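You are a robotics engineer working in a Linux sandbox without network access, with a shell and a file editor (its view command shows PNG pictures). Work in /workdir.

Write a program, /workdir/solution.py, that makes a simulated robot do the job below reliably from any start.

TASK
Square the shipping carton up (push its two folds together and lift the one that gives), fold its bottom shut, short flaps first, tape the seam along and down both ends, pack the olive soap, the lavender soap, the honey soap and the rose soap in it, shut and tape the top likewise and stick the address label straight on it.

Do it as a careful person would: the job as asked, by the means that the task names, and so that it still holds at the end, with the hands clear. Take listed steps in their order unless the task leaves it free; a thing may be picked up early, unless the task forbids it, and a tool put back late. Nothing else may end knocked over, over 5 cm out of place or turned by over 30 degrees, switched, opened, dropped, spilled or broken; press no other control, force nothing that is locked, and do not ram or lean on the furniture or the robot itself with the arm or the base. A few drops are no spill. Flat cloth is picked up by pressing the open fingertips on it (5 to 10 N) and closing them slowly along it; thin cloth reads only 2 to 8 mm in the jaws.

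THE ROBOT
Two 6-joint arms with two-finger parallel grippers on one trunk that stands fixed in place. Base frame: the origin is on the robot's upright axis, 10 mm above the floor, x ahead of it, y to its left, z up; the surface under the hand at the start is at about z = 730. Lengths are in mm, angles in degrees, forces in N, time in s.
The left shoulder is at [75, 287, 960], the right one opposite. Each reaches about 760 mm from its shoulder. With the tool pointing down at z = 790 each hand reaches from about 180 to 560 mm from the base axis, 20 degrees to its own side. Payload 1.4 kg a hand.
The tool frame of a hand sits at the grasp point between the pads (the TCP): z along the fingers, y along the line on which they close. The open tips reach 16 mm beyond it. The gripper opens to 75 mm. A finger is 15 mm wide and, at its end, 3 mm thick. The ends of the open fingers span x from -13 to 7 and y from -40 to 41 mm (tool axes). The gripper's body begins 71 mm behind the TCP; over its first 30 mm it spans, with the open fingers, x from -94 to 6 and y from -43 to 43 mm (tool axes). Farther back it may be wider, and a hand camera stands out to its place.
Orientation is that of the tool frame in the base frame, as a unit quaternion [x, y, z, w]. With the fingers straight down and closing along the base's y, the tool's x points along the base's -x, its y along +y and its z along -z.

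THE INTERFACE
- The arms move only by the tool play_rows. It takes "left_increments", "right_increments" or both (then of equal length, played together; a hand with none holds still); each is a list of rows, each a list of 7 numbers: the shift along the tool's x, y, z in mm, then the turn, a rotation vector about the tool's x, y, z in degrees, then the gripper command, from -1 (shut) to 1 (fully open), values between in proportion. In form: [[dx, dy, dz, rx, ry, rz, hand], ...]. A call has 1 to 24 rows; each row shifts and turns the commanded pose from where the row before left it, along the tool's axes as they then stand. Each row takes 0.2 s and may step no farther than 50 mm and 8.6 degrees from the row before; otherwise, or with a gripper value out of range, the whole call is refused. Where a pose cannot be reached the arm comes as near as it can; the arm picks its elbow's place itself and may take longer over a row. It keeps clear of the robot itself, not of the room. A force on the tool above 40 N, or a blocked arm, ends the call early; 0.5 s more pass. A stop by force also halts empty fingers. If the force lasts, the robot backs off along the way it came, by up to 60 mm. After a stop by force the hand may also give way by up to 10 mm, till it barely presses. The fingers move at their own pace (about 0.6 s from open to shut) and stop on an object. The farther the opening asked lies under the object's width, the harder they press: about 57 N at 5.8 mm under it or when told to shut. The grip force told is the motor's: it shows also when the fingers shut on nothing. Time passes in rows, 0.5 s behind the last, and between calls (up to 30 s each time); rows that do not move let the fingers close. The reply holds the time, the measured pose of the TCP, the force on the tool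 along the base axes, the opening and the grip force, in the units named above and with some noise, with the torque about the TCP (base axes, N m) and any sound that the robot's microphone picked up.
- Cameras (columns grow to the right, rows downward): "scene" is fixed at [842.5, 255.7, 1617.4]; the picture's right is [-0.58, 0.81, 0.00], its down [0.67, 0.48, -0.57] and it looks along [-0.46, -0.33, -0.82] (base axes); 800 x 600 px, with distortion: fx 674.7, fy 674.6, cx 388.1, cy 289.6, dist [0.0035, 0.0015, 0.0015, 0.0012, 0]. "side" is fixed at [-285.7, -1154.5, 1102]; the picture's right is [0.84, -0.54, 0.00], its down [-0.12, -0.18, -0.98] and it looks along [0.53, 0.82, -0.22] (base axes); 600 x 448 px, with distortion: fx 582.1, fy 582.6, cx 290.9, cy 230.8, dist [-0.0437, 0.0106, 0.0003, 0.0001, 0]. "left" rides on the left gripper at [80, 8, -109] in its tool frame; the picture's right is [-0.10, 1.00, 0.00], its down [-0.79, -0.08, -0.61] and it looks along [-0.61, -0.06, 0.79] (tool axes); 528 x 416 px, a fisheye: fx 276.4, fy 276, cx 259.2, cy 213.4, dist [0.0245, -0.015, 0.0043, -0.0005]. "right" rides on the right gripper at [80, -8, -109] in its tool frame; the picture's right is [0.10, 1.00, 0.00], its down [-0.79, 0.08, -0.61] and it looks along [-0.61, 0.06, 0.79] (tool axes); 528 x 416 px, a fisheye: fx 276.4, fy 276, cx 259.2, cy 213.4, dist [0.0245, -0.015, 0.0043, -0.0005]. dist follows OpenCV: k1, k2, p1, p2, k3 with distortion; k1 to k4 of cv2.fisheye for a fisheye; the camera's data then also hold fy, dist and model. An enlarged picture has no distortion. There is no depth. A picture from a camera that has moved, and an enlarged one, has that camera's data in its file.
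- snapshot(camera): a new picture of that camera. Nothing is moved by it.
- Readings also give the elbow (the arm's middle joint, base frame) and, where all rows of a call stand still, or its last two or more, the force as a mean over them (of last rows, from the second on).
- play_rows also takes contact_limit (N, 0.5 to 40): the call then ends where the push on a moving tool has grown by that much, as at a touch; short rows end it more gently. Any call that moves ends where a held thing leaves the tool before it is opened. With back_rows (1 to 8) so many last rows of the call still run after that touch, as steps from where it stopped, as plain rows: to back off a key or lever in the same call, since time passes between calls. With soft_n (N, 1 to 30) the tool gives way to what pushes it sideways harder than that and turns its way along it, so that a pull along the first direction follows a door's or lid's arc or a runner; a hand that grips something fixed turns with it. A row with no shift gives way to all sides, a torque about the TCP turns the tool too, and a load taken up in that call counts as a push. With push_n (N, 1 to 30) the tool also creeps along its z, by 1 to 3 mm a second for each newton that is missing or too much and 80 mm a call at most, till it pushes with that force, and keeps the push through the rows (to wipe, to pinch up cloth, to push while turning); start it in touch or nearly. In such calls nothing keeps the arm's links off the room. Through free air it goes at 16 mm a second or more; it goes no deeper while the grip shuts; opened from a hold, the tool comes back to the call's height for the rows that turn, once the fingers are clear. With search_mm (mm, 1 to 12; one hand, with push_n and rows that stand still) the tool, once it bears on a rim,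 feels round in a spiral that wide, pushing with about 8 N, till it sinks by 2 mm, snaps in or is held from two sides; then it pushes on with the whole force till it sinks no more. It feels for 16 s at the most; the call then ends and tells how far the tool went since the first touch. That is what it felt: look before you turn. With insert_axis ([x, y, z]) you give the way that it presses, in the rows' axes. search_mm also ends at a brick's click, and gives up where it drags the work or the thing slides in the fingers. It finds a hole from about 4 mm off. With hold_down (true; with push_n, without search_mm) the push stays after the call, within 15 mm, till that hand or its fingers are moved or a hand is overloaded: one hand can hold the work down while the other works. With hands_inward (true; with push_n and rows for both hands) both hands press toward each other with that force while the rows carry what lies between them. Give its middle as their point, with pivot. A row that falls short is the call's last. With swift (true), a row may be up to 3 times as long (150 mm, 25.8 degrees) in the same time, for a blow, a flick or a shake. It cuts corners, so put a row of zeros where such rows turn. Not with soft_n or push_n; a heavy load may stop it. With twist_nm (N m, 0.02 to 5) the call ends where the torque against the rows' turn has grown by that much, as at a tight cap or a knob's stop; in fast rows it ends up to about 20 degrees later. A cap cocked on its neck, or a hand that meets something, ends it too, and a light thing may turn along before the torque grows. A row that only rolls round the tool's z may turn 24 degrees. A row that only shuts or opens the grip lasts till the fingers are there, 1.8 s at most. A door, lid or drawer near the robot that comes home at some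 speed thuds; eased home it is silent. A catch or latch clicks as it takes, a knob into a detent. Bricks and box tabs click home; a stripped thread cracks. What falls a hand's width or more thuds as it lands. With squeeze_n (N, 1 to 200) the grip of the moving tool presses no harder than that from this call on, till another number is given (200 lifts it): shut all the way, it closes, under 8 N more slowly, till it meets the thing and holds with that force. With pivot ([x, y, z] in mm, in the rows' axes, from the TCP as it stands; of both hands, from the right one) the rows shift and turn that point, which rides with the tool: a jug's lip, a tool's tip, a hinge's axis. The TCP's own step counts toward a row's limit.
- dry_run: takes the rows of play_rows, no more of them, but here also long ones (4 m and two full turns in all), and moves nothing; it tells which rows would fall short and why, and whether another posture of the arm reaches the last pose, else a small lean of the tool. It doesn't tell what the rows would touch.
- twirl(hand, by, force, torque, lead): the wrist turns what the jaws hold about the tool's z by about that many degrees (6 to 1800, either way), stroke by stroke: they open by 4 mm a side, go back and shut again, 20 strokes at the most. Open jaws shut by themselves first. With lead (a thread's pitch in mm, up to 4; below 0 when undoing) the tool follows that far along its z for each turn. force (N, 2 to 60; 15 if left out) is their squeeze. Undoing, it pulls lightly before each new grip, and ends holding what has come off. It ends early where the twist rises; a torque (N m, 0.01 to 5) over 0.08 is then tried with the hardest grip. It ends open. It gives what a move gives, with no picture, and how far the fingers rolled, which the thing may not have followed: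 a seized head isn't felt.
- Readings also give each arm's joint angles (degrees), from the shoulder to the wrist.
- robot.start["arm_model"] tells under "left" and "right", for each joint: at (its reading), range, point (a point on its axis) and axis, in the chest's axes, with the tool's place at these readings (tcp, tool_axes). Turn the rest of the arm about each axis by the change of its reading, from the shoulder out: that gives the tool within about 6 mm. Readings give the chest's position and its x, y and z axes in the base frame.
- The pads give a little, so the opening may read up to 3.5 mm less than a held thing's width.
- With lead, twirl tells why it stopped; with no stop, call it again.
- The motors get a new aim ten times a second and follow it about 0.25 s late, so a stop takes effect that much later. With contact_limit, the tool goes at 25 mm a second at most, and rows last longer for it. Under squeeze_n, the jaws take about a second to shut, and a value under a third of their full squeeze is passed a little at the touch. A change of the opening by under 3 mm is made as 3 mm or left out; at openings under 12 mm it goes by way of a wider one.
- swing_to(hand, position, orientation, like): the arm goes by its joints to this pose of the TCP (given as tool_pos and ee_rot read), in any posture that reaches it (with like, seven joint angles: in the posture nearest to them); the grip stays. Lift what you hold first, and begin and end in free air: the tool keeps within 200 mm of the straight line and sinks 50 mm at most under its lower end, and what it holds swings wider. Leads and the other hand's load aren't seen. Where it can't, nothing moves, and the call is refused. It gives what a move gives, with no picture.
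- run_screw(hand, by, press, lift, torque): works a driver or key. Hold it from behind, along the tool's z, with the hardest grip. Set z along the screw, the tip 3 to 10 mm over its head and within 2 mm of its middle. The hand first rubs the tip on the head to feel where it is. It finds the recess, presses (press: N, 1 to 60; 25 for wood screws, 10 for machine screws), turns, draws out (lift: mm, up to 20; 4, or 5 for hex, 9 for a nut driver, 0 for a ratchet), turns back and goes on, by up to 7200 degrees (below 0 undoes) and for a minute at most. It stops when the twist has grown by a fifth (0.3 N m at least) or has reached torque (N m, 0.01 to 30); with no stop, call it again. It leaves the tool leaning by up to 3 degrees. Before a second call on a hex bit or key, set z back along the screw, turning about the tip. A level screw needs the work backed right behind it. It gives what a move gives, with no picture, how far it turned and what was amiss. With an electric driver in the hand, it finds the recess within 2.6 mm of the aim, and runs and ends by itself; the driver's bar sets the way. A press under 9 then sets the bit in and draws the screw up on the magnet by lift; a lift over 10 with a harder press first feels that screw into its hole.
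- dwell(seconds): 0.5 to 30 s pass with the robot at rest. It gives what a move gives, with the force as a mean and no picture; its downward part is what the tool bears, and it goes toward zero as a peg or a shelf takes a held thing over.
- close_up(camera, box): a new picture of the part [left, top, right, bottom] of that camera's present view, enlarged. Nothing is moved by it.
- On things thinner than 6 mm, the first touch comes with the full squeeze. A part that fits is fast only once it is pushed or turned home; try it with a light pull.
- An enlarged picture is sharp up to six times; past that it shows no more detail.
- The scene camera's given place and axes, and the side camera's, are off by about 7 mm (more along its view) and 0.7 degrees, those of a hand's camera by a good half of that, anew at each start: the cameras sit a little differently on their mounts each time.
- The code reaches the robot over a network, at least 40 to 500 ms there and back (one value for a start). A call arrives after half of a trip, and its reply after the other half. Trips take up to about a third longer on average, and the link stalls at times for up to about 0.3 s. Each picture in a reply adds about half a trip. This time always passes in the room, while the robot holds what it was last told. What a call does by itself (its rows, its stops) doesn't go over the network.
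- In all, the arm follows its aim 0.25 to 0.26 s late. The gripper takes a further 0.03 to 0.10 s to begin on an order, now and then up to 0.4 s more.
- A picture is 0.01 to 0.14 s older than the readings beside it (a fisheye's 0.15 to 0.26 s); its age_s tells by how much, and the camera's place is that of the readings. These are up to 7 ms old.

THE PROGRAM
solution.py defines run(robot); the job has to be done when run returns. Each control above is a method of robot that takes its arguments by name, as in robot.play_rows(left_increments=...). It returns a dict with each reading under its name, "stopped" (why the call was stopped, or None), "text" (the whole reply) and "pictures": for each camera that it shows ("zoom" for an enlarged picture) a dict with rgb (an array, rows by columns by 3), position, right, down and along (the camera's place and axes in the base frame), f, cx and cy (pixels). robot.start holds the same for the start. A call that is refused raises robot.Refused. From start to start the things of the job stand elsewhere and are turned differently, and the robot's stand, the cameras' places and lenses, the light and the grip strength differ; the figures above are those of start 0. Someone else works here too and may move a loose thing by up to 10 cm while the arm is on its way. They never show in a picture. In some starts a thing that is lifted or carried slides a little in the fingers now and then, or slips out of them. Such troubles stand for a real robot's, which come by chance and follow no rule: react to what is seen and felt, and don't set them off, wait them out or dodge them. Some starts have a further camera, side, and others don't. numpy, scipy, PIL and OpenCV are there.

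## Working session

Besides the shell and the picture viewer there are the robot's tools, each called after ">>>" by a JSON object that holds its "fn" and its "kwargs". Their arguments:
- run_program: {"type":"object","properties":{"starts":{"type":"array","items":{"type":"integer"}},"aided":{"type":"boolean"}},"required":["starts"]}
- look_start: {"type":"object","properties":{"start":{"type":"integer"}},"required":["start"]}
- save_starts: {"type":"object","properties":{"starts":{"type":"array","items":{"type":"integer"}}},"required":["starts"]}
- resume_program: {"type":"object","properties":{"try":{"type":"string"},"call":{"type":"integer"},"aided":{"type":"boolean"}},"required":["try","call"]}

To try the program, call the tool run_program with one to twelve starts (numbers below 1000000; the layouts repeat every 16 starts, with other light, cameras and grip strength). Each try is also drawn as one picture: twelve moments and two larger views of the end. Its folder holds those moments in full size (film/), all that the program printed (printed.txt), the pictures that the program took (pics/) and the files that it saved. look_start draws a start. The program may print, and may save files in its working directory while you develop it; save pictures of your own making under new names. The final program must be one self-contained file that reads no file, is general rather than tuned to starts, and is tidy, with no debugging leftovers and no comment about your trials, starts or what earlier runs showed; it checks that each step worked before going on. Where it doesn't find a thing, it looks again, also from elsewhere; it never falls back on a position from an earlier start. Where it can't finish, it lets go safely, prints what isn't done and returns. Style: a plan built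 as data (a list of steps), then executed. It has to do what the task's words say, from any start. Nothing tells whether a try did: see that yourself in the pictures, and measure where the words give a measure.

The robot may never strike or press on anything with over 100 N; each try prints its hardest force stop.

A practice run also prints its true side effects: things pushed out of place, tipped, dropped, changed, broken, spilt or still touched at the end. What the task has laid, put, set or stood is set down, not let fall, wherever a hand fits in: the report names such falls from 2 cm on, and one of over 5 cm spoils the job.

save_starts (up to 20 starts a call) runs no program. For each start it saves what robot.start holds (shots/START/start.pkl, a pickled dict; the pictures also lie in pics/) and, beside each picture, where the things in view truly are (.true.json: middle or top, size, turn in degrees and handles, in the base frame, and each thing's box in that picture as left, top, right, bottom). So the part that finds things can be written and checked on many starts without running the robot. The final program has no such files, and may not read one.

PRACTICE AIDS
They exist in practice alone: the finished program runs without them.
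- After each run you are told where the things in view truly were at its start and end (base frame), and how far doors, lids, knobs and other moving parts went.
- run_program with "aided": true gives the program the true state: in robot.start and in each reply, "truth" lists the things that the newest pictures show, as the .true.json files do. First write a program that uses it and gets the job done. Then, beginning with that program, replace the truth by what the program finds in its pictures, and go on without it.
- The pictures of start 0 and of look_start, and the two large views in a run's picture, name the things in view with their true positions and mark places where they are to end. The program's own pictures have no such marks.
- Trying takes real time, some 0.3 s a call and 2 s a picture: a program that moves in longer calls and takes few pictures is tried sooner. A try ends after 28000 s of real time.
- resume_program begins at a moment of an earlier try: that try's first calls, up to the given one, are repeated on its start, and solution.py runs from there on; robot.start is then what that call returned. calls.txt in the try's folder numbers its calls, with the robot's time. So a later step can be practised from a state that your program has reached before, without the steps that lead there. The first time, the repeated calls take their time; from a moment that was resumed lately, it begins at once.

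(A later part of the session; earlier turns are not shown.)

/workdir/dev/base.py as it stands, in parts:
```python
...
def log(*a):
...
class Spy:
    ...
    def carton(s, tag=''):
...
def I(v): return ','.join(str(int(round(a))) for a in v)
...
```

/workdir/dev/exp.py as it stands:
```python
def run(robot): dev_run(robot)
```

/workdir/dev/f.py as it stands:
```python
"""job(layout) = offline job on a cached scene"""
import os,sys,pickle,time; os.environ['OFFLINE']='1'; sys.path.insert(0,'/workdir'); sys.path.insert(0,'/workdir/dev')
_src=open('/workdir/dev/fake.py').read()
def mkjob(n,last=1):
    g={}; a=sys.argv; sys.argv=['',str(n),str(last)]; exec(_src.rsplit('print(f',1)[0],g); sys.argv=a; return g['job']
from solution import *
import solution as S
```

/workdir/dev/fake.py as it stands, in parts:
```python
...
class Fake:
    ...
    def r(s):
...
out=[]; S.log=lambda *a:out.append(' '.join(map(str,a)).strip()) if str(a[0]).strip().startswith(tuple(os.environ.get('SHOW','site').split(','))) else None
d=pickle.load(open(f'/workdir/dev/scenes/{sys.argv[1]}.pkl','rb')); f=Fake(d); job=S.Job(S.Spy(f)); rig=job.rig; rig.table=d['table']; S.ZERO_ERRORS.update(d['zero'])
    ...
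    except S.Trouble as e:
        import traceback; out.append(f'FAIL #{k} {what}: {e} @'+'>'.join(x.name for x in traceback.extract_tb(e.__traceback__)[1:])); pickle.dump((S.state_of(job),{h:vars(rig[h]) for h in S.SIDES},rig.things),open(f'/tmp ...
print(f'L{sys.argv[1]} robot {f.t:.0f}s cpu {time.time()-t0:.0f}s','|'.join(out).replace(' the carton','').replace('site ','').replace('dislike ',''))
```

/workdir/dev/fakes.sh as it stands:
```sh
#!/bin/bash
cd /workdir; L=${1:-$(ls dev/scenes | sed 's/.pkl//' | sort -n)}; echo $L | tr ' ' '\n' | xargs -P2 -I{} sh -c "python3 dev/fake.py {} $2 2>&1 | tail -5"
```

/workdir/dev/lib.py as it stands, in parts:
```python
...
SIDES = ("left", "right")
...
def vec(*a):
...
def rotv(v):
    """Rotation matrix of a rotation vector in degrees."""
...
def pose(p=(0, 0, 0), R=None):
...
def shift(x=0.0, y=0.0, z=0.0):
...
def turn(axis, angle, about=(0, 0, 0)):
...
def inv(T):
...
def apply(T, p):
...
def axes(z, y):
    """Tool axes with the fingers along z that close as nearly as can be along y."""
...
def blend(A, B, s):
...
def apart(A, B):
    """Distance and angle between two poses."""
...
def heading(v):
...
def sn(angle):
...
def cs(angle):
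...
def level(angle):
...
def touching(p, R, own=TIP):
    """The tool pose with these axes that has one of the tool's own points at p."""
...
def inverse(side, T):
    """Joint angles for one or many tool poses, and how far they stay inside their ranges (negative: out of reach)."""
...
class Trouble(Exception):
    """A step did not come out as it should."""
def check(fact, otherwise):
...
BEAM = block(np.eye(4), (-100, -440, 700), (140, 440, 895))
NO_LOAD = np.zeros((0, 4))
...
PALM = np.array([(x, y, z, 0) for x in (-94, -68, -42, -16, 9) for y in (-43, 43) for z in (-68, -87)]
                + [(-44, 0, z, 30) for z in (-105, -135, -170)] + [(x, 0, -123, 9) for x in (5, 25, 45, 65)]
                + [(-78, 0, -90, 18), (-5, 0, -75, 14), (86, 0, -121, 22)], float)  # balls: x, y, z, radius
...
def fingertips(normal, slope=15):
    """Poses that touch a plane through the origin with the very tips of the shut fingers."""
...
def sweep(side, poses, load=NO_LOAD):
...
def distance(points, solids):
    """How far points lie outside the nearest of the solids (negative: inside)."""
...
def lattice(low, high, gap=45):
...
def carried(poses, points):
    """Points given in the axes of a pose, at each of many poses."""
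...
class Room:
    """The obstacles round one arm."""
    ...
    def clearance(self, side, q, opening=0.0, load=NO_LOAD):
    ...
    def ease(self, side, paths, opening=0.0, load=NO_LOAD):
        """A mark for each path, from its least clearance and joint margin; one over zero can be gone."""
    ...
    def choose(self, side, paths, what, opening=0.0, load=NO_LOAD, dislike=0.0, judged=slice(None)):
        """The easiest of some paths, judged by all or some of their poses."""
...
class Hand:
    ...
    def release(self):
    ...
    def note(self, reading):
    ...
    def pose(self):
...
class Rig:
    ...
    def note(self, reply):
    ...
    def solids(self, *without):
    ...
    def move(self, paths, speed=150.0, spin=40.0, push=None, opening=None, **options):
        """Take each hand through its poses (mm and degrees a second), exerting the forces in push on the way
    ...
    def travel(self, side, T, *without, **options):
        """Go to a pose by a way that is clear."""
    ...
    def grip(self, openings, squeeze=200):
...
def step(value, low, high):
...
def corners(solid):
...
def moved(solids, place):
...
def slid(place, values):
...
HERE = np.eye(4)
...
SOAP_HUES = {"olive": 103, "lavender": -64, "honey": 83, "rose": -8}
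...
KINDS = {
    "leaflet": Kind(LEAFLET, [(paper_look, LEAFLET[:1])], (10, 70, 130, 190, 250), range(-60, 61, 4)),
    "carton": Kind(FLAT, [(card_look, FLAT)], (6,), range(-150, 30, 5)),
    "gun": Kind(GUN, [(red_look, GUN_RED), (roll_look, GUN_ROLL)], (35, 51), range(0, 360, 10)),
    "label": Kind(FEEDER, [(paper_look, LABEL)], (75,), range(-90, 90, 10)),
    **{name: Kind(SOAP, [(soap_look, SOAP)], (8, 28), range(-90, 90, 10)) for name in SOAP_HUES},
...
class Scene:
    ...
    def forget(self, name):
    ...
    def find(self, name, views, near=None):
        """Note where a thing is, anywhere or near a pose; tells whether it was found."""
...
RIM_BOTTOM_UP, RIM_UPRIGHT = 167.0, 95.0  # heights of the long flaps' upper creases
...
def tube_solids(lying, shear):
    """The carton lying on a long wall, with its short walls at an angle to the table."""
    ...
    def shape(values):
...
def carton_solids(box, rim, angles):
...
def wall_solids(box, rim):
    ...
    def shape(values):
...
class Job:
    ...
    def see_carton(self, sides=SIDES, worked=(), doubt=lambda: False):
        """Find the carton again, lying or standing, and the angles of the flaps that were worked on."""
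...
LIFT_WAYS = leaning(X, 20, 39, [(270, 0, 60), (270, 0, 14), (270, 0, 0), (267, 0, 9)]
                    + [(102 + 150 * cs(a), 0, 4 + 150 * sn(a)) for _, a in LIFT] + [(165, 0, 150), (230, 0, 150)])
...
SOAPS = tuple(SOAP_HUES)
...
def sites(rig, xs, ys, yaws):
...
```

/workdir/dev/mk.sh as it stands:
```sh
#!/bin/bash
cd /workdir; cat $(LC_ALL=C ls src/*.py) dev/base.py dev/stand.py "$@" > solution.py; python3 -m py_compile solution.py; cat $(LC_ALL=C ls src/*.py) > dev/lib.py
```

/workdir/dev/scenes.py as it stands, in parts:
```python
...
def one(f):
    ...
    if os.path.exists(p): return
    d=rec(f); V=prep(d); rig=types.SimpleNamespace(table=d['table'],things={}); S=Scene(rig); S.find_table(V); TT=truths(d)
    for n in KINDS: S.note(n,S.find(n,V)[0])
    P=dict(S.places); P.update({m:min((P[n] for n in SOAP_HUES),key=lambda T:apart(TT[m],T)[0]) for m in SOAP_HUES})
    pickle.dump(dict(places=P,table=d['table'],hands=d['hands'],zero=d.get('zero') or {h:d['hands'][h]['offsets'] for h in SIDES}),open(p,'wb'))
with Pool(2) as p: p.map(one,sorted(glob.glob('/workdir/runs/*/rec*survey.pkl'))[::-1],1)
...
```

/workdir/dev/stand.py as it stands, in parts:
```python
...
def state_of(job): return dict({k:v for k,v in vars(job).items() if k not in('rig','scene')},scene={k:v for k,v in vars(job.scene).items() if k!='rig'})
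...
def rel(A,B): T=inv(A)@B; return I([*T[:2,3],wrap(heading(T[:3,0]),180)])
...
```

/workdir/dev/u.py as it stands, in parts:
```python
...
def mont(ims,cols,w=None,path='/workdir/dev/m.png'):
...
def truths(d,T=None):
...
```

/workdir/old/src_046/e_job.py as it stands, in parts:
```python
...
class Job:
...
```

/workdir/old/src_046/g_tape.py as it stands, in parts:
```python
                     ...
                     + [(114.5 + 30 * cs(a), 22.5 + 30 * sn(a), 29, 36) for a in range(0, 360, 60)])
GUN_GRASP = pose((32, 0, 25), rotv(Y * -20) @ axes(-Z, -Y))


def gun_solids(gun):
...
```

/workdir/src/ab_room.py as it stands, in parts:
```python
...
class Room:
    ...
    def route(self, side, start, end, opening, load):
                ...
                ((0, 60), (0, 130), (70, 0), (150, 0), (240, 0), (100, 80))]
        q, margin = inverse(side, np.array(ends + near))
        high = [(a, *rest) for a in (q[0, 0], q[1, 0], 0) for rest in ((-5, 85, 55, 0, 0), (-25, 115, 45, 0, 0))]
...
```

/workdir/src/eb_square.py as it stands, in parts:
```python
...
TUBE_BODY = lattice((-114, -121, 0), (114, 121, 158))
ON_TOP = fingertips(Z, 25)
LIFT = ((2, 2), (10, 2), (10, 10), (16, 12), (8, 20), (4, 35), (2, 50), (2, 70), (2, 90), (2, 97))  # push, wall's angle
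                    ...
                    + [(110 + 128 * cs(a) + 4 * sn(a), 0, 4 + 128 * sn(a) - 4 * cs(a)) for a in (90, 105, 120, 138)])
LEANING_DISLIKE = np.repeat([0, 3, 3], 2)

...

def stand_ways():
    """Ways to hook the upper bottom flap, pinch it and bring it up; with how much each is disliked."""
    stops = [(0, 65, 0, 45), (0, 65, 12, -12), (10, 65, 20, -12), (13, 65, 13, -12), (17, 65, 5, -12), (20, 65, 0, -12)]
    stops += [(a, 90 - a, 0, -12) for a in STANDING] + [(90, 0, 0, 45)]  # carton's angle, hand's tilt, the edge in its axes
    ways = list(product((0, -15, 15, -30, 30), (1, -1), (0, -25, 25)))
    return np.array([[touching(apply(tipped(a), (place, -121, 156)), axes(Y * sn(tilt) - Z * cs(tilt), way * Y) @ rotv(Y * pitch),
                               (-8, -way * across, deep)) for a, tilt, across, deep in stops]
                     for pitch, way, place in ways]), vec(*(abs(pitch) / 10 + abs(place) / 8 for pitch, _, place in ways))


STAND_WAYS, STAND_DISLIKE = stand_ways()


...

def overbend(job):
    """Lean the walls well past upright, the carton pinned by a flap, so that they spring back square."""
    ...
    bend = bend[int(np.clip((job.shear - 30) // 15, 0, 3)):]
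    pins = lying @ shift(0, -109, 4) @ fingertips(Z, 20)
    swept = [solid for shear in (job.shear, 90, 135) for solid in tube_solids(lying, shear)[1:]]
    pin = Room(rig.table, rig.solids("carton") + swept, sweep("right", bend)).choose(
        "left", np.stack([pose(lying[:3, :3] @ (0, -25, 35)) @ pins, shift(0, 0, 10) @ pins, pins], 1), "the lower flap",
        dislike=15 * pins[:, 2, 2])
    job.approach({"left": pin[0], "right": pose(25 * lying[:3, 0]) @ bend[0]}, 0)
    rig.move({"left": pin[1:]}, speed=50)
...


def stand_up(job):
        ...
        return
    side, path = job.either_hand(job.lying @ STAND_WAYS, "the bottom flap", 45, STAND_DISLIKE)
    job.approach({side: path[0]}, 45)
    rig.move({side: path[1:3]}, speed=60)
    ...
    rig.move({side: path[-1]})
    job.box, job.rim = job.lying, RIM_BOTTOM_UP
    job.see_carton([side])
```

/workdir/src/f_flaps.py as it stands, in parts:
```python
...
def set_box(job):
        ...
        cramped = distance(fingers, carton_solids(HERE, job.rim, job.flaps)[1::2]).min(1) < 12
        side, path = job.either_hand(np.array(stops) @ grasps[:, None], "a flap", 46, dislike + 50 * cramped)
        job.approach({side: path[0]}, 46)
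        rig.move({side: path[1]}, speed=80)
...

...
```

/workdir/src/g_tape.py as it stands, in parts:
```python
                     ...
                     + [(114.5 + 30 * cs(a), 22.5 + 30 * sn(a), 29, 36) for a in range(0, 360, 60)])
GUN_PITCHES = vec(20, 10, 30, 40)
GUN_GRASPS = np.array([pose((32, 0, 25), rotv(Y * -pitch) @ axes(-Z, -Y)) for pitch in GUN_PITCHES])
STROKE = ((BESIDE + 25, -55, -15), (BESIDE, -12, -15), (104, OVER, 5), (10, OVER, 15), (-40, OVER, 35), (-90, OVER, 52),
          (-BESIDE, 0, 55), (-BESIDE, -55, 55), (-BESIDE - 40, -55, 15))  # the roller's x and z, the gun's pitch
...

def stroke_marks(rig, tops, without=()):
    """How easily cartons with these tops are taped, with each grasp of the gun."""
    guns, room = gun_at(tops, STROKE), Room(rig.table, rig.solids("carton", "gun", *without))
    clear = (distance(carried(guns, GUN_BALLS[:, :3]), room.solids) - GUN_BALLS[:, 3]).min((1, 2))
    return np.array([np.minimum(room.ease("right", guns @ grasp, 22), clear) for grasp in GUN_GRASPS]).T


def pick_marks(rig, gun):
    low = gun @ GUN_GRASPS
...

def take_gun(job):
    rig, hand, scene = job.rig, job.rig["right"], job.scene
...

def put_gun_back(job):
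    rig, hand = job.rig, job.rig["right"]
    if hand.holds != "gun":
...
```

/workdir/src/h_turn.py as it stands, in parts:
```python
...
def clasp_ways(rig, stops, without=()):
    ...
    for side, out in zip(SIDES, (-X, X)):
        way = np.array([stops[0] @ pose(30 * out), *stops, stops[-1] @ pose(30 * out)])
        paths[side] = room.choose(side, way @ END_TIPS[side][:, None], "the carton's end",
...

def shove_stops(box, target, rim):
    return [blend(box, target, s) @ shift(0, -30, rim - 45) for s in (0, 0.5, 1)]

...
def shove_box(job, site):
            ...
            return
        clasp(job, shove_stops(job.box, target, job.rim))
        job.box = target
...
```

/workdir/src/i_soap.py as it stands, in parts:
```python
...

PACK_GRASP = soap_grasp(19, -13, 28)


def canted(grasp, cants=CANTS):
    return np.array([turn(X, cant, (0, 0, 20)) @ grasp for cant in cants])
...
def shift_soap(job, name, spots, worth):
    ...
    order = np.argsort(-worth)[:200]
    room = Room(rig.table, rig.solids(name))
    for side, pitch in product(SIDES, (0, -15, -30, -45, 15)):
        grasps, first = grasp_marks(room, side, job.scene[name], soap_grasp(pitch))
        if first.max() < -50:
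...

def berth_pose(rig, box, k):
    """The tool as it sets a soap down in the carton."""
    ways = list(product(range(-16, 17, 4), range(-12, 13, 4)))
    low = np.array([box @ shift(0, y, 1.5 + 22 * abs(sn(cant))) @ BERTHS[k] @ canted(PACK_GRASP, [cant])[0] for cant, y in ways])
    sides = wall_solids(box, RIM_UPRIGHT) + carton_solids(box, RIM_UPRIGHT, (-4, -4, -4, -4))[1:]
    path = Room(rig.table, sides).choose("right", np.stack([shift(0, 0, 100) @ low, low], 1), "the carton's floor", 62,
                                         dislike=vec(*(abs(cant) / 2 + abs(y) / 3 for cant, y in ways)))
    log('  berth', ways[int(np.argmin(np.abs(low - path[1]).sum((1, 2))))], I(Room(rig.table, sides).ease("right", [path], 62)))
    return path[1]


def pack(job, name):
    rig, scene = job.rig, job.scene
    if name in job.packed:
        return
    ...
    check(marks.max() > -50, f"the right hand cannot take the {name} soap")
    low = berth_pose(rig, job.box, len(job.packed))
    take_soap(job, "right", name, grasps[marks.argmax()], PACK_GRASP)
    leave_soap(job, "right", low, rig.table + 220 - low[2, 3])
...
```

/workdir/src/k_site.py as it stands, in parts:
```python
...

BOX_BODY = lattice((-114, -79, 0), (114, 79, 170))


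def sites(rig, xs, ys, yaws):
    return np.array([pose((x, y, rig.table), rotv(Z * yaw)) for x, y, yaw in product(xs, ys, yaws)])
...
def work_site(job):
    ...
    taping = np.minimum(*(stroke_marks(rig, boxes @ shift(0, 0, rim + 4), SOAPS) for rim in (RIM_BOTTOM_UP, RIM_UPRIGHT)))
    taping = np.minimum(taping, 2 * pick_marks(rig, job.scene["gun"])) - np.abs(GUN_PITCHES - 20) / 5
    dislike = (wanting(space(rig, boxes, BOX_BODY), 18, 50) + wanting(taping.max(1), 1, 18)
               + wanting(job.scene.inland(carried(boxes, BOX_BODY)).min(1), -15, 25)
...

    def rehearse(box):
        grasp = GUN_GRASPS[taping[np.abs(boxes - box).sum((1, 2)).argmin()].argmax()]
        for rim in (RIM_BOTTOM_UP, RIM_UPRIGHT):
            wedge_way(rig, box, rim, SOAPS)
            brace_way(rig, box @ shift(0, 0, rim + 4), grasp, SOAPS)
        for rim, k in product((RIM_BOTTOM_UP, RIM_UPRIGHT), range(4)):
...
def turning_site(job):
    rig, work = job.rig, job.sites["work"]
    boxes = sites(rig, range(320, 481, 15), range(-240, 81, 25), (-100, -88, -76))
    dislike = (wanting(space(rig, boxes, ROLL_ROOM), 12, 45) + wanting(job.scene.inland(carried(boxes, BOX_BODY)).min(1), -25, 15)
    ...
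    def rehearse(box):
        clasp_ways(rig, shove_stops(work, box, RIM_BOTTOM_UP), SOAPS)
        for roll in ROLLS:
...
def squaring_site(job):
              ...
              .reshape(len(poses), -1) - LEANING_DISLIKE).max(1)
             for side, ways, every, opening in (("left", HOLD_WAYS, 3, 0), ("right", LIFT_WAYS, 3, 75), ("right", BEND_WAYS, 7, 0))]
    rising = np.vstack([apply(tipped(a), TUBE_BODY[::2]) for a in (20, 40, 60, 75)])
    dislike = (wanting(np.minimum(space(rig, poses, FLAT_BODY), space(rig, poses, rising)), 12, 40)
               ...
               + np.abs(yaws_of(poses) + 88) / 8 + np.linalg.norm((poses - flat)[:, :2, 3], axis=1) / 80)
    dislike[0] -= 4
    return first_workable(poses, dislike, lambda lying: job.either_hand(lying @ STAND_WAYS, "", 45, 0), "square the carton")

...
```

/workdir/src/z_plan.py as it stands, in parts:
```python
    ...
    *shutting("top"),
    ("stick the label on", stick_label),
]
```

```bash
cd /workdir && python3 - <<'E'
import re
def sub(f,a,b):
    s=open(f).read(); assert s.count(a)==1,(f,a,s.count(a)); open(f,'w').write(s.replace(a,b))
open('dev/ed.py','w').write('''def sub(f,a,b):
    f='/workdir/'+f; s=open(f).read(); assert s.count(a)==1,(f,a,s.count(a)); open(f,'w').write(s.replace(a,b))
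def fn(f,name,new):
    """replace a top-level def/class or a method (name like 'Job.see') by new text"""
    import ast
    f='/workdir/'+f; s=open(f).read(); L=s.split('\\n'); body=ast.parse(s).body
    for part in name.split('.'): node=[n for n in body if getattr(n,'name',0)==part][0]; body=node.body
    a=min([node.lineno]+[d.lineno for d in node.decorator_list])-1; b=node.end_lineno
    if not new:
        while a and not L[a-1]: a-=1
    L[a:b]=new.strip('\\n').split('\\n') if new else []; open(f,'w').write('\\n'.join(L))
''')
import sys; sys.path.insert(0,'dev'); from ed import *
f='src/eb_square.py'
fn(f,'tipped','''
def tipped(angle, back):
    """The lying carton on its way up onto its far end, drawn back so that it comes to stand short of where it lay."""
    return shift(0, -(200 + back) * step(angle, 20, 90), 0) @ turn(X, -angle, (0, 121, 0))
''')
fn(f,'stand_ways','''
def stand_ways():
    """Ways to hook the upper bottom flap, pinch it and bring it up; where each leaves the carton; how much it is disliked."""
    stops = [(0, 65, 0, 36), (0, 65, 12, -12), (10, 65, 20, -12), (13, 65, 13, -12), (17, 65, 5, -12), (20, 65, 0, -12)]
    stops += [(a, 90 - a, 0, -12) for a in STANDING] + [(90, 0, 0, 36)]  # carton's angle, hand's tilt, the edge in its axes
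    for pitch, way, place, back in product(range(-45, 46, 9), (1, -1), (0, -25, 25), (0, 35, 70)):
        path = np.array([touching(apply(tipped(a, back), (place, -121, 156)),
                                  axes(Y * sn(tilt) - Z * cs(tilt), way * Y) @ rotv(Y * pitch), (-8, -way * across, deep))
                         for a, tilt, across, deep in stops])
        if (distance(apply(path[-2], PALM[:, :3]), tube_solids(tipped(90, back), 90)) - PALM[:, 3]).min() > 10:
            yield path, shift(0, -back, 0), abs(pitch) / 10 + abs(place) / 8 + back / 35
''')
sub(f,'STAND_WAYS, STAND_DISLIKE = stand_ways()','''STAND_WAYS, STAND_ENDS, STAND_DISLIKE = map(np.array, zip(*stand_ways()))


def stand_way(job, lying, without=()):
    overhang = -job.scene.inland(carried(lying @ STAND_ENDS, BOX_BODY)).min(1)
    side, k = job.either_hand(lying @ STAND_WAYS[:, (0, 1, 5, 9, 12, 13)], "the bottom flap", 45,
                              STAND_DISLIKE + 30 * step(overhang, -10, 40), without)
    return side, lying @ STAND_WAYS[k], lying @ STAND_ENDS[k]''')
sub(f,'''    side, path = job.either_hand(job.lying @ STAND_WAYS, "the bottom flap", 45, STAND_DISLIKE)
''','''    side, path, box = stand_way(job, job.lying)
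''')
sub(f,'job.box, job.rim = job.lying, RIM_BOTTOM_UP','job.box, job.rim = box, RIM_BOTTOM_UP')
sub(f,'''    pins = lying @ shift(0, -109, 4) @ fingertips(Z, 20)
    swept = [solid for shear in (job.shear, 90, 135) for solid in tube_solids(lying, shear)[1:]]
    pin = Room(rig.table, rig.solids("carton") + swept, sweep("right", bend)).choose(
        "left", np.stack([pose(lying[:3, :3] @ (0, -25, 35)) @ pins, shift(0, 0, 10) @ pins, pins], 1), "the lower flap",
        dislike=15 * pins[:, 2, 2])
''','''    pin = pin_way(rig, lying, bend)
''')
sub(f,'''def overbend(job):''','''def pin_way(rig, lying, bend, without=()):
    swept = [solid for shear in (45, 90, 135) for solid in tube_solids(lying, shear)[1:]]
    return Room(rig.table, rig.solids("carton", *without) + swept, sweep("right", bend)).choose(
        "left", lying @ PIN_WAYS, "the lower flap", dislike=15 * PIN_WAYS[:, 0, 2, 2], judged=(0, 2))


def overbend(job):''')
sub(f,'LEANING_DISLIKE = np','''PIN_WAYS = np.array([shift(0, -134, 39), shift(0, -109, 14), shift(0, -109, 4)]) @ fingertips(Z, 9)[:, None]
LEANING_DISLIKE = np''')
sub(f,'ON_TOP =','BOX_BODY = lattice((-114, -79, 0), (114, 79, 170))\nON_TOP =')
sub('src/k_site.py','BOX_BODY = lattice((-114, -79, 0), (114, 79, 170))\n\n\n','')
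fn('src/e_job.py','Job.either_hand','''
    def either_hand(self, paths, what, opening, dislike, without=()):
        """The hand and the number of the path that are easiest, of some paths at the carton."""
        room = Room(self.rig.table, self.rig.solids("carton", *without))
        marks = np.array([room.ease(side, paths, opening) for side in SIDES])
        check(marks.max() > 1, f"no hand has a clear way to {what}")
        side, k = np.unravel_index(np.where(marks < 1, -999, marks - dislike).argmax(), marks.shape)
        return SIDES[side], k
''')
sub('src/f_flaps.py','''        side, path = job.either_hand(np.array(stops) @ grasps[:, None], "a flap", 46, dislike + 50 * cramped)
''','''        side, k = job.either_hand(np.array(stops) @ grasps[:, None], "a flap", 46, dislike + 50 * cramped)
        path = stops @ grasps[k]
''')
f='src/k_site.py'
sub(f,'''    rising = np.vstack([apply(tipped(a), TUBE''','''    rising = np.vstack([apply(tipped(a, 0), TUBE''')
sub(f,'''    dislike[0] -= 4
    return first_workable(poses, dislike, lambda lying: job.either_hand(lying @ STAND_WAYS, "", 45, 0), "square the carton")''','''    dislike += wanting(poses[:, 0, 3], 355, 400)
    dislike[0] -= 4

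    def rehearse(lying):
        pin_way(rig, lying, room.choose("right", lying @ BEND_WAYS, "the wall"), SOAPS)
        stand_way(job, lying, SOAPS)

    return first_workable(poses, dislike, rehearse, "square the carton")''')
sub(f,'''    taping = np.minimum(taping, 2 * pick_marks(rig, job.scene["gun"])) - np.abs(GUN_PITCHES - 20) / 5
''','')
sub(f,'wanting(taping.max(1), 1, 18)','wanting(taping, 1, 18)')
sub(f,'''        grasp = GUN_GRASPS[taping[np.abs(boxes - box).sum((1, 2)).argmin()].argmax()]
''','')
sub(f,'rim + 4), grasp, SOAPS)','rim + 4), GUN_GRASP, SOAPS)')
f='src/g_tape.py'
sub(f,'''GUN_PITCHES = vec(20, 10, 30, 40)
GUN_GRASPS = np.array([pose((32, 0, 25), rotv(Y * -pitch) @ axes(-Z, -Y)) for pitch in GUN_PITCHES])
''','''GUN_GRASP = pose((32, 0, 25), rotv(Y * -20) @ axes(-Z, -Y))
SLIDING_GRASPS = np.array([GUN_GRASP] + [pose((-12, 0, 27), rotv(Y * pitch) @ axes(-Z, Y)) for pitch in (0, -20, -35)])
''')
fn(f,'stroke_marks','''
def stroke_marks(rig, tops, without=()):
    """How easily cartons with these tops are taped."""
    guns, room = gun_at(tops, STROKE), Room(rig.table, rig.solids("carton", "gun", *without))
    clear = (distance(carried(guns, GUN_BALLS[:, :3]), room.solids) - GUN_BALLS[:, 3]).min((1, 2))
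    return np.minimum(room.ease("right", guns @ GUN_GRASP, 22), clear)
''')
fn(f,'pick_marks','''
def pick_marks(rig, low):
    """How easily the right hand comes down on the gun's handle, in each of some poses."""
    return Room(rig.table, rig.solids("gun")).ease("right", np.stack([shift(0, 0, 60) @ low, low], 1), 60)
''')
fn(f,'take_gun','''
def grip_gun(job, grasp):
    rig = job.rig
    job.hover("right", "gun", grasp, 60)
    rig.move({"right": job.scene["gun"] @ grasp}, speed=80)
    rig.grip({"right": 0})
    check(17 < rig["right"].width < 27, "the tape gun is not in the fingers")


def slide_gun(job, places, dislike=0.0):
    """Slide the gun over the table to the best of some places."""
    rig, scene = job.rig, job.scene
    marks = np.array([np.minimum(pick_marks(rig, places @ grasp), pick_marks(rig, scene["gun"] @ grasp[None]))
                      for grasp in SLIDING_GRASPS])
    check(marks.max() > 1, "no hand can turn the tape gun")
    way, k = np.unravel_index(np.where(marks < 1, -999, marks - dislike).argmax(), marks.shape)
    grasp = SLIDING_GRASPS[way]
    log('  dock', rel(scene["gun"], places[k]), way, round(marks[way, k]))
    grip_gun(job, grasp)
    rig.move({"right": [blend(scene["gun"], places[k], s) @ grasp for s in (0.5, 1)]}, speed=80, spin=30)
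    rig.grip({"right": 60})
    rig.move({"right": shift(0, 0, 60) @ places[k] @ grasp})
    scene.note("gun", places[k])
    scene.find("gun", [job.look("right")], places[k])


def take_gun(job):
    """Take the gun as the taping needs it; where the wrist does not turn so far, turn the gun first."""
    rig, hand, scene = job.rig, job.rig["right"], job.scene
    if hand.holds == "gun":
        return
    job.see("gun", ["right"])
    job.gun_home = scene["gun"] if job.gun_home is None else job.gun_home
    if pick_marks(rig, scene["gun"] @ GUN_GRASP[None])[0] < 8:
        moves = np.array(list(product(range(-60, 61, 30), range(-90, 91, 30), range(-20, 81, 10))))
        places = np.array([slid(scene["gun"], move) for move in moves])
        balls = carried(places, GUN_BALLS[:, :3])
        slide_gun(job, places, np.abs(moves) @ (0.03, 0.03, 0.05) + 3 * wanting(pick_marks(rig, places @ GUN_GRASP), 10, 22)
                  + wanting((distance(balls, rig.solids("gun")) - GUN_BALLS[:, 3]).min(1), 15, 90)
                  + wanting(scene.inland(balls[:, 2:]).min(1), 0, 40))
    grip_gun(job, GUN_GRASP)
    scene.forget("gun")
    hold_gun(hand, inv(GUN_GRASP))
    rig.move({"right": shift(0, 0, 70) @ hand.goal}, speed=80)
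    see_held_gun(job)
''')
fn(f,'put_gun_back','''
def put_gun_down(job):
    rig, hand, place = job.rig, job.rig["right"], job.scene["gun"]
    if hand.holds != "gun":
        return
    rig.travel("right", shift(0, 0, 70) @ place @ inv(hand.held))
    see_held_gun(job)
    low = place @ inv(hand.held)
    rig.move({"right": shift(0, 0, 15) @ low}, speed=80)
    rig.move({"right": low}, speed=30)
    hand.release()
    rig.move({"right": low})
    rig.grip({"right": 60})
    rig.move({"right": shift(0, 0, 60) @ low})
    job.scene.note("gun", place)
    job.scene.find("gun", [job.look("right")], place)


def return_gun(job):
    """Leave the gun as it was found."""
    for _ in range(3):
        gap, angle = apart(job.scene["gun"], job.gun_home)
        if gap < 15 and angle < 7:
            return
        job.see("gun", ["right"])
        slide_gun(job, job.gun_home[None])
    raise Trouble("the tape gun does not lie as it did")
''')
sub(f,'    put_gun_back(job)\n','    put_gun_down(job)\n')
sub('src/z_plan.py','''    ("stick the label''','''    ("put the tape gun back", return_gun),
    ("stick the label''')
E
dev/mk.sh dev/exp.py && time SHOW=site,dock dev/fakes.sh "4 2"
```

```text
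L4 robot 109s cpu 14s shut 430,-160 -52 0.7 best 0.7|turn over 395,-115 -88 0.8 best 0.8|square 380,-80 -80 9.6 best 5.9|FAIL #6 square: the left hand finds no clear way @overbend>approach>travel>route
L2 robot 907s cpu 20s shut 460,-140 -52 1.8 best 1.8|turn over 410,-115 -88 1.2 best 1.2|square 455,-120 -88 1.2 best 1.2|dock 0,30,30 3 23|dock -15,-26,-30 3 23
real	0m21.562s
user	0m34.356s
sys	0m2.193s
```

```bash
cd /workdir && time SHOW=dock dev/fakes.sh
```

```text
L1 robot 601s cpu 17s dock 0,0,30 3 23|FAIL #18 pack the lavender soap: no hand can move the lavender soap @pack>shift_soap><lambda>>check
L0 robot 46s cpu 20s FAIL #5 open: the right hand has no clear way to the fold @open_tube>choose
L2 robot 907s cpu 20s dock 0,30,30 3 23|dock -15,-26,-30 3 23
L3 robot 594s cpu 19s dock 0,0,30 3 23|FAIL #18 pack the lavender soap: the right hand has no clear way to's floor @pack>berth_pose>choose
L5 robot 0s cpu 5s FAIL #1 choose where to work: there is no room to turn over @choose_sites>turning_site>first_workable
L4 robot 109s cpu 14s FAIL #6 square: the left hand finds no clear way @overbend>approach>travel>route
L6 robot 873s cpu 18s dock -30,0,40 3 23|dock 23,-19,-40 3 23
L8 robot 870s cpu 20s dock 0,0,20 2 23|dock 0,0,-20 2 23
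L9 robot 953s cpu 22s dock -30,-60,30 3 23|dock 56,37,-30 3 23
L12 robot 484s cpu 14s dock -60,0,30 3 22|FAIL #17 pack the olive soap: there is no room for the olive soap @pack>shift_soap><lambda>>check
L14 robot 116s cpu 13s FAIL #6 square: the left hand finds no clear way @overbend>approach>travel>route
L13 robot 541s cpu 33s dock 0,0,20 2 23|FAIL #18 pack the lavender soap: the right hand has no clear way to's floor @pack>berth_pose>choose
real	2m4.315s
user	3m35.268s
sys	0m11.317s
```

```bash
cd /workdir && python3 - <<'E'
import sys; sys.path.insert(0,'dev'); from ed import *
sub('dev/fake.py',"import traceback; out.append(","import traceback; job.F={f.f_code.co_name:dict(f.f_locals) for f,_ in traceback.walk_tb(e.__traceback__)}; out.append(")
sub('dev/fake.py',"; pickle.dump((S.state_of(job),{h:vars(rig[h]) for h in S.SIDES},rig.things),open(f'/tmp/fail{sys.argv[1]}.pkl','wb'))","")
sub('dev/fake.py',".replace(' the carton','')",".replace(' the carton ',' ')")
open('dev/f.py','a').write('''
def why(rig,side,P,opening=0,load=NO_LOAD,more={}):
    q,m=inverse(side,np.reshape(P,(-1,4,4))); print('  q',[I(a) for a in q[[0,-1]]],'margin',I(m))
    R={**{n:Room(0,s) for n,s in {**rig.things,'beam':[BEAM],**more}.items()},'table':Room(rig.table,[]),'arm':Room(0,[],rig.room(side).other)}
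    print('  ',{n:I(c) for n,r in R.items() if (c:=r.clearance(side,q,opening,load)).min()<20})
def P3(T): return I([*T[:2,3],heading(T[:3,0])])
''')
E
cat > dev/t.py <<'E'
from f import *
job=mkjob(4,9); rig=job.rig; F=job.F['route']; print(F['side'],F['wanted'],F['way'],F['least'][F['way'][:-1],F['way'][1:]]); why(rig,F['side'],[F['start'],F['end']],F['opening'])
job=mkjob(0,9); rig=job.rig; print(P3(job.lying),P3(job.sites['square']))
for P in job.lying@LIFT_WAYS[:2]: why(rig,'right',P,75)
job=mkjob(5,9); rig=job.rig; F=job.F['turning_site']; b=F['boxes']; k=np.argsort(F['dislike'])[:3]; print(P3(F['work']),[P3(T) for T in b[k]],F['dislike'][k])
try: F['rehearse'](b[k[0]])
except Trouble as e:
    G={f.f_code.co_name:(l,dict(f.f_locals)) for f,l in traceback.walk_tb(e.__traceback__)}; print(e,G['rehearse'][1].keys()); c=G['choose'][1]; why(rig,c['side'],c['paths'][c['marks'].argmax()])
E
cd dev && python3 t.py
```

```text
left 2.7219839883985135 [np.int32(0), 1] [-2.]
  q ['-46,-14,122,32,-14,-109', '-78,56,71,53,28,18'] margin 6,27
   {'carton': '159,4', 'beam': '113,10'}
410,-160,-96 410,-160,-96
  q ['-28,24,119,45,18,156', '-21,11,113,62,19,164'] margin -36,-36,-36,-36,-39,-39,-39,-39,-41,-44,-49,-59,-55,-51,-56,-43
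   {'carton': '47,8,10,5,-1,-1,16,21,42,76,105,131,140,139,136,136', 'gun': '36,8,-2,7,14,14,31,34,52,89,125,176,218,230,169,122', 'arm': '192,196,198,193,179,179,173,172,165,148,124,76,24,6,87,152'}
  q ['-24,39,95,53,19,-19', '-18,29,89,67,20,-13'] margin 35,43,45,44,45,45,42,41,38,33,30,28,29,30,26,21
   {'carton': '47,8,10,5,-1,-1,16,21,42,76,105,131,140,139,136,136', 'gun': '33,4,-2,7,7,7,24,28,47,83,122,172,215,227,168,122', 'arm': '205,210,212,208,194,194,189,187,180,159,127,79,29,11,90,154'}
430,-260,-52 ['425,35,-88', '440,35,-88', '455,35,-88'] [4.3 4.5 4.7]
the left hand has no clear way to the carton's end dict_keys(['box', 'rig', 'work'])
  q ['-57,30,125,-43,-9,-11', '4,44,90,82,-62,115'] margin 47,50,39,8,0
   {'walls': '97,101,66,-47,-81', 'arm': '-4,-31,139,300,329'}
```

```bash
cd /workdir && python3 - <<'E'
import sys; sys.path.insert(0,'dev'); from ed import *
sub('dev/scenes.py','''    for n in KINDS: S.note(n,S.find(n,V)[0])
    P=dict(S.places); P.update({m:min((P[n] for n in SOAP_HUES),key=lambda T:apart(TT[m],T)[0]) for m in SOAP_HUES})
''','''    for n in KINDS: n in S.places or S.find(n,V)
    P=dict(S.places)
''')
sub('dev/scenes.py','; TT=truths(d)','')
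E
rm -f dev/m.png; python3 dev/scenes.py
```

```text
(no output)
```

View /workdir/dev/m.png

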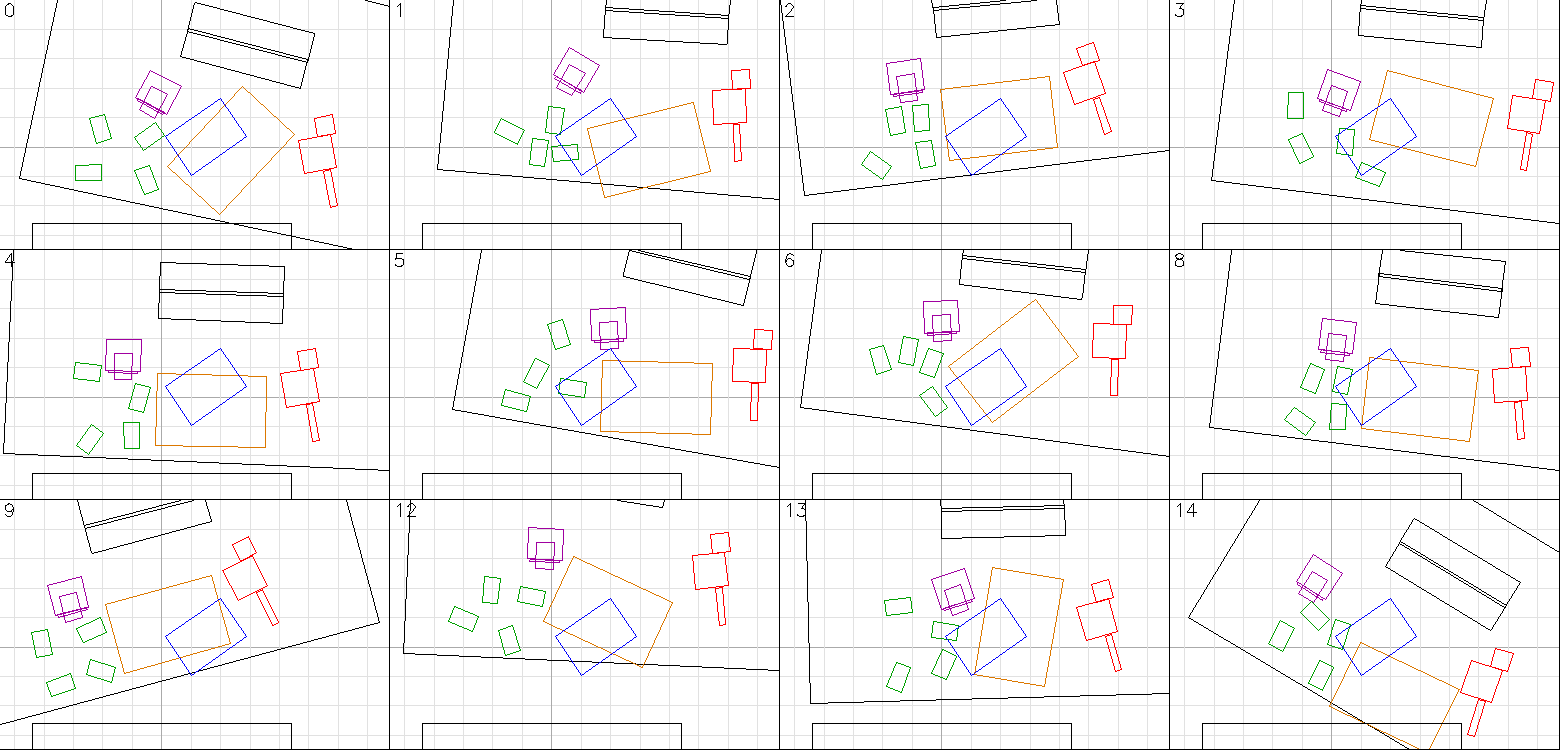

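```bash
cd /workdir && cat >> dev/f.py <<'E'
def fails(rig,f,*a,show=True):
    try: f(*a); return 'ok'
    except Trouble as e:
        G={f.f_code.co_name:dict(f.f_locals) for f,l in traceback.walk_tb(e.__traceback__)}; c=G['choose']
        if show: why(rig,c['side'],c['paths'][c['marks'].argmax()],c['opening'],more={'room':c['self'].solids})
        return f"{c['side'][0]}{c['marks'].max():.0f}n{c['paths'].shape[1]}"
E
cat > dev/t.py <<'E'
from f import *
job=mkjob(5,9); rig=job.rig; F=job.F['turning_site']
for x in (350,365,380,395,410): print(x,[fails(rig,F['rehearse'],pose((x,y,rig.table),rotv(Z*-88)),show=0) for y in (-40,-90,-140,-240,-300)])
fails(rig,F['rehearse'],pose((365,-90,rig.table),rotv(Z*-88)))
job=mkjob(3,19); rig=job.rig; c=job.F['choose']; print(P3(job.box)); why(rig,c['side'],c['paths'][c['marks'].argmax()],c['opening'],more={f'r{k}':[s] for k,s in enumerate(c['self'].solids)})
for b in ((425,-150,-53),(460,-150,-53),(425,-220,-53),(425,-150,-75),(425,-150,-90),(425,-220,-90),(460,-220,-90),(480,-120,-90)):
    print(b,[fails(rig,berth_pose,rig,pose((*b[:2],rig.table),rotv(Z*b[2])),k,show=0) for k in range(4)])
E
cd dev && python3 t.py
```

```text
350 ['r-33n5', 'r-33n5', 'r-12n5', 'r-12n5', 'r-12n5']
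365 ['r-33n5', 'r-33n5', 'r-12n5', 'r-12n5', 'r-12n5']
380 ['r-33n5', 'r-33n5', 'r-12n5', 'r-12n5', 'r-12n5']
395 ['r-33n5', 'r-33n5', 'r-16n5', 'r-12n5', 'r-12n5']
410 ['r-33n5', 'r-33n5', 'r-20n5', 'r-12n5', 'r-12n5']
  q ['-27,80,14,110,48,-60', '-15,-3,150,2,44,10'] margin -22,-8,35,22,25
   {}
430,-160,-52
  q ['12,28,96,50,24,62', '12,39,104,31,24,62'] margin 37,56
   {'carton': '15,-47', 'r1': '50,14', 'r3': '55,14', 'r4': '42,-1', 'r5': '20,17', 'r6': '60,13'}
(425, -150, -53) ['ok', 'ok', 'ok', 'ok']
(460, -150, -53) ['ok', 'ok', 'ok', 'ok']
(425, -220, -53) ['ok', 'r-1n2', 'ok', 'ok']
(425, -150, -75) ['ok', 'ok', 'ok', 'ok']
(425, -150, -90) ['r-1n2', 'ok', 'ok', 'ok']
(425, -220, -90) ['ok', 'ok', 'ok', 'ok']
(460, -220, -90) ['ok', 'ok', 'ok', 'ok']
(480, -120, -90) ['r-1n2', 'ok', 'ok', 'ok']
```

```bash
cd /workdir && python3 - <<'E'
import sys; sys.path.insert(0,'dev'); from ed import *
f='src/h_turn.py'
sub(f,'stops[0] @ pose(30 * out), *stops, stops[-1] @ pose(30 * out)','stops[0] @ pose(24 * out), *stops, stops[-1] @ pose(24 * out)')
sub(f,'''def shove_stops(box, target, rim):
    return [blend(box, target, s) @ shift(0, -30, rim - 45) for s in (0, 0.5, 1)]''','''def shove_stops(box, target):
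    return [blend(box, target, s) @ shift(0, -45, 104) for s in (0, 0.5, 1)]''')
sub(f,'shove_stops(job.box, target, job.rim)','shove_stops(job.box, target)')
f='src/k_site.py'
sub(f,'shove_stops(work, box, RIM_BOTTOM_UP)','shove_stops(work, box)')
sub(f,'''    def rehearse(box):
        for rim in''','''    def rehearse(box):
        clasp_ways(rig, shove_stops(shift(8, -8) @ box, box), SOAPS)
        for rim in''')
sub(f,'''        pin_way(rig, lying,''','''        room.choose("right", shift(0, -10) @ lying @ LIFT_WAYS, "the fold", 75)
        pin_way(rig, lying,''')
sub(f,'("right", LIFT_WAYS, 3, 75)','("right", LIFT_WAYS, 2, 75)')
sub(f,'range(-240, 81, 25)','range(-290, 81, 25)')
sub('src/ab_room.py','''        q, margin = inverse(side, np.array(ends + near))''','''        near += [pose(70 * level(way) + 80 * Z) @ T for T in ends for way in range(0, 360, 90)]
        q, margin = inverse(side, np.array(ends + near))''')
f='src/i_soap.py'
sub(f,'''PACK_GRASP = soap_grasp(19, -13, 28)


''','')
fn(f,'berth_pose','''
def berth_pose(rig, box, k):
    """The grasp with which a soap is set down in the carton, and the tool's pose then."""
    ways = list(product((19, 14, 24), range(-16, 17, 4), range(-12, 13, 4)))
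    grasps = [soap_grasp(pitch, -13, 28) for pitch, *_ in ways]
    low = np.array([box @ shift(0, y, 1.5 + 22 * abs(sn(cant))) @ BERTHS[k] @ canted(grasp, [cant])[0]
                    for grasp, (_, cant, y) in zip(grasps, ways)])
    sides = wall_solids(box, RIM_UPRIGHT) + carton_solids(box, RIM_UPRIGHT, (-6, -6, -6, -6))[1:]
    marks = Room(rig.table, sides).ease("right", np.stack([shift(0, 0, 100) @ low, low], 1), 62)
    best = (marks - np.abs(np.subtract(ways, (19, 0, 0))) @ (0.1, 0.5, 0.33)).argmax()
    log('  berth', ways[best], round(marks[best]))
    check(marks[best] > -8, "no hand has a clear way to the carton's floor")
    return grasps[best], low[best]
''')
s=open('src/i_soap.py').read().replace('PACK_GRASP','grasp').replace('''    low = berth_pose(rig, job.box, len(job.packed))
''','').replace('''    room = Room(rig.table, rig.solids(name))
    if grasp''','''    room = Room(rig.table, rig.solids(name))
    grasp, low = berth_pose(rig, job.box, len(job.packed))
    if grasp'''); open('src/i_soap.py','w').write(s)
E
dev/mk.sh dev/exp.py; cat >> dev/f.py <<'E'
def plot(job,pts=None,path='/workdir/dev/m.png'):
    im=np.full((350,560,3),255,np.uint8); px=lambda c:(((850,600)-c[:,:2])/2.3)[:,::-1].astype(np.int32)
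    for x in range(100,900,100): cv2.polylines(im,[px(np.array([[x,-900],[x,900]]))],0,(225,225,225) if x!=400 else (170,170,170))
    for y in range(-700,600,100): cv2.polylines(im,[px(np.array([[0,y],[900,y]]))],0,(225,225,225) if y else (170,170,170))
    for n,sol in {**job.rig.things,'walls':moved([block(HERE,(0,0,0),(840,-1390,1))],job.scene.corner),'b':[BEAM]}.items():
        for s in sol: cv2.polylines(im,[cv2.convexHull(px(corners(s)))],True,(0,160,0) if n in SOAP_HUES else (0,0,0))
        if n in SOAP_HUES: cv2.putText(im,n[0],tuple(int(a) for a in px(corners(s)).mean(0)),0,.4,(0,0,0))
    for p in ([] if pts is None else px(pts)): cv2.circle(im,tuple(int(a) for a in p),2,(0,0,255),-1)
    return im
E
cat > dev/t.py <<'E'
from f import *
import u; ims=[]
for n in (1,12):
    job=mkjob(n,21); rig=job.rig
    if not hasattr(job,'F'): print(n,'ok'); continue
    F=job.F['pack']; print(n,F['name'],P3(job.box),len(F['spots']),np.sort(F['worth'])[-5:]); ims.append(plot(job,F['spots'][F['worth']>-50][:,:3,3]))
u.mont(ims,2)
E
rm -f dev/m.png; cd dev && python3 t.py
```

```text
1 lavender 440,-140,-52 15 [-99.  -99.   -1.7  -1.4  22.9]
12 olive 510,-140,-52 1 [-99.]
```

View /workdir/dev/m.png

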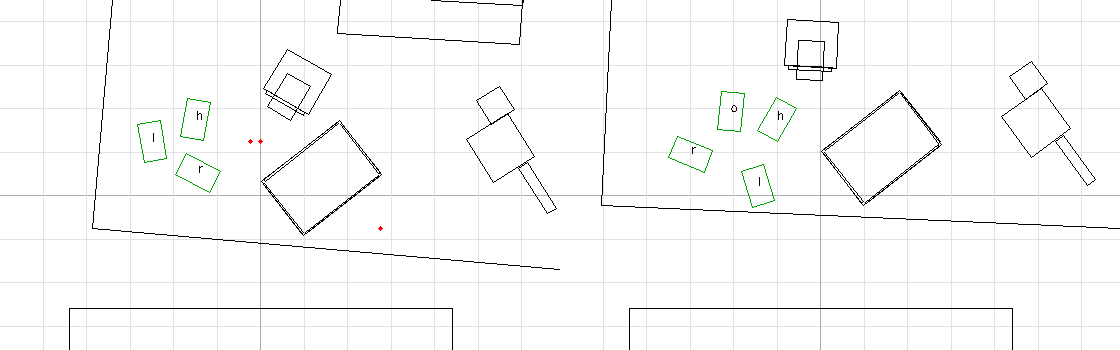

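```bash
cd /workdir && python3 - <<'E'
import sys; sys.path.insert(0,'dev'); from ed import *
f='src/i_soap.py'
fn(f,'berth_pose','''
PACKINGS = np.array(list(product((19, 14, 24), range(-20, 21, 4), range(-12, 13, 4))))  # pitch, cant, off the middle
PACK_POSES = np.array([[shift(0, y, 1.5 + 22 * abs(sn(cant))) @ berth @ canted(soap_grasp(pitch, -13, 28), [cant])[0]
                        for pitch, cant, y in PACKINGS] for berth in BERTHS])


def berth_pose(rig, box, k, least=-8):
    """The grasp with which a soap is set down in the carton, and the tool's pose then."""
    low = box @ PACK_POSES[k]
    sides = wall_solids(box, RIM_UPRIGHT) + carton_solids(box, RIM_UPRIGHT, (-4, -4, -4, -4))[1:]
    marks = Room(rig.table, rig.solids("carton", *SOAPS) + sides).ease("left", np.stack([shift(0, 0, 130) @ low, low], 1), 62)
    best = (marks - np.abs(PACKINGS - (19, 0, 0)) @ (0.1, 0.5, 0.33)).argmax()
    if least < 0: log('  berth', I(PACKINGS[best]), round(marks[best]))
    check(marks[best] > least, "no hand has a clear way to the carton's floor")
    return soap_grasp(PACKINGS[best, 0], -13, 28), low[best]
''')
fn(f,'pack','''
def pack(job, name):
    rig, scene = job.rig, job.scene
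    if name in job.packed:
        return
    job.see(name, ["left"])
    room = Room(rig.table, rig.solids(name))
    grasp, low = berth_pose(rig, job.box, len(job.packed))
    if grasp_marks(room, "left", scene[name], grasp)[1].max() < 3:
        spots = free_spots(job, name)
        spots = spots[from_base("left", spots) < 520]
        worth = grasp_marks(room, "left", spots, grasp)[1].max(1)
        shift_soap(job, name, spots[worth > 8], (worth - np.linalg.norm((spots - scene[name])[:, :2, 3], axis=1) / 40)[worth > 8])
    grasps, marks = grasp_marks(room, "left", scene[name], grasp)
    check(marks.max() > -50, f"no hand can take the {name} soap")
    take_soap(job, "left", name, grasps[marks.argmax()], grasp)
    leave_soap(job, "left", low, rig.table + 220 - low[2, 3])
    job.packed.append(name)
    job.see_carton(["left"])
''')
E
dev/mk.sh dev/exp.py; cat > dev/t.py <<'E'
from f import *
job=mkjob(12); rig=job.rig; rig.things={}
def mark(box):
    o=[]
    sides = wall_solids(box, RIM_UPRIGHT) + carton_solids(box, RIM_UPRIGHT, (-4, -4, -4, -4))[1:]
    for k in (0,1):
        low=box@PACK_POSES[k]; m=Room(rig.table,[BEAM]+sides).ease("left", np.stack([shift(0, 0, 180) @ low, low], 1), 62); o.append(m.max())
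    return min(o)
for yaw in (-52,-70,-90,-110,-130):
    print('yaw',yaw,' | '.join(f'x{x}: '+I([mark(pose((x,y,rig.table),rotv(Z*yaw))) for y in (160,120,80,40,0,-40,-80)]) for x in (300,340,380,420)))
E
cd dev && python3 t.py
```

```text
yaw -52 x300: -40,-53,-65,-75,-83,-79,-75 | x340: -38,-49,-59,-69,-77,-84,-83 | x380: -35,-46,-55,-64,-72,-79,-85 | x420: -33,-43,-52,-60,-67,-74,-79
yaw -70 x300: -12,-25,-35,-45,-53,-60,-66 | x340: -9,-21,-30,-39,-47,-54,-60 | x380: -7,-17,-26,-34,-42,-49,-55 | x420: -5,-15,-23,-30,-38,-44,-51
yaw -90 x300: 2,0,-3,-13,-21,-28,-34 | x340: 2,1,0,-8,-16,-22,-28 | x380: 2,2,0,-3,-11,-18,-24 | x420: 2,2,1,-1,-8,-15,-25
yaw -110 x300: 4,2,2,2,2,0,-3 | x340: 11,4,2,2,2,1,0 | x380: 16,10,4,2,2,1,0 | x420: 16,14,9,4,1,1,0
yaw -130 x300: 5,14,16,12,8,4,2 | x340: 2,11,16,16,14,11,7 | x380: 2,8,15,16,16,15,12 | x420: 2,6,13,16,16,15,9
```

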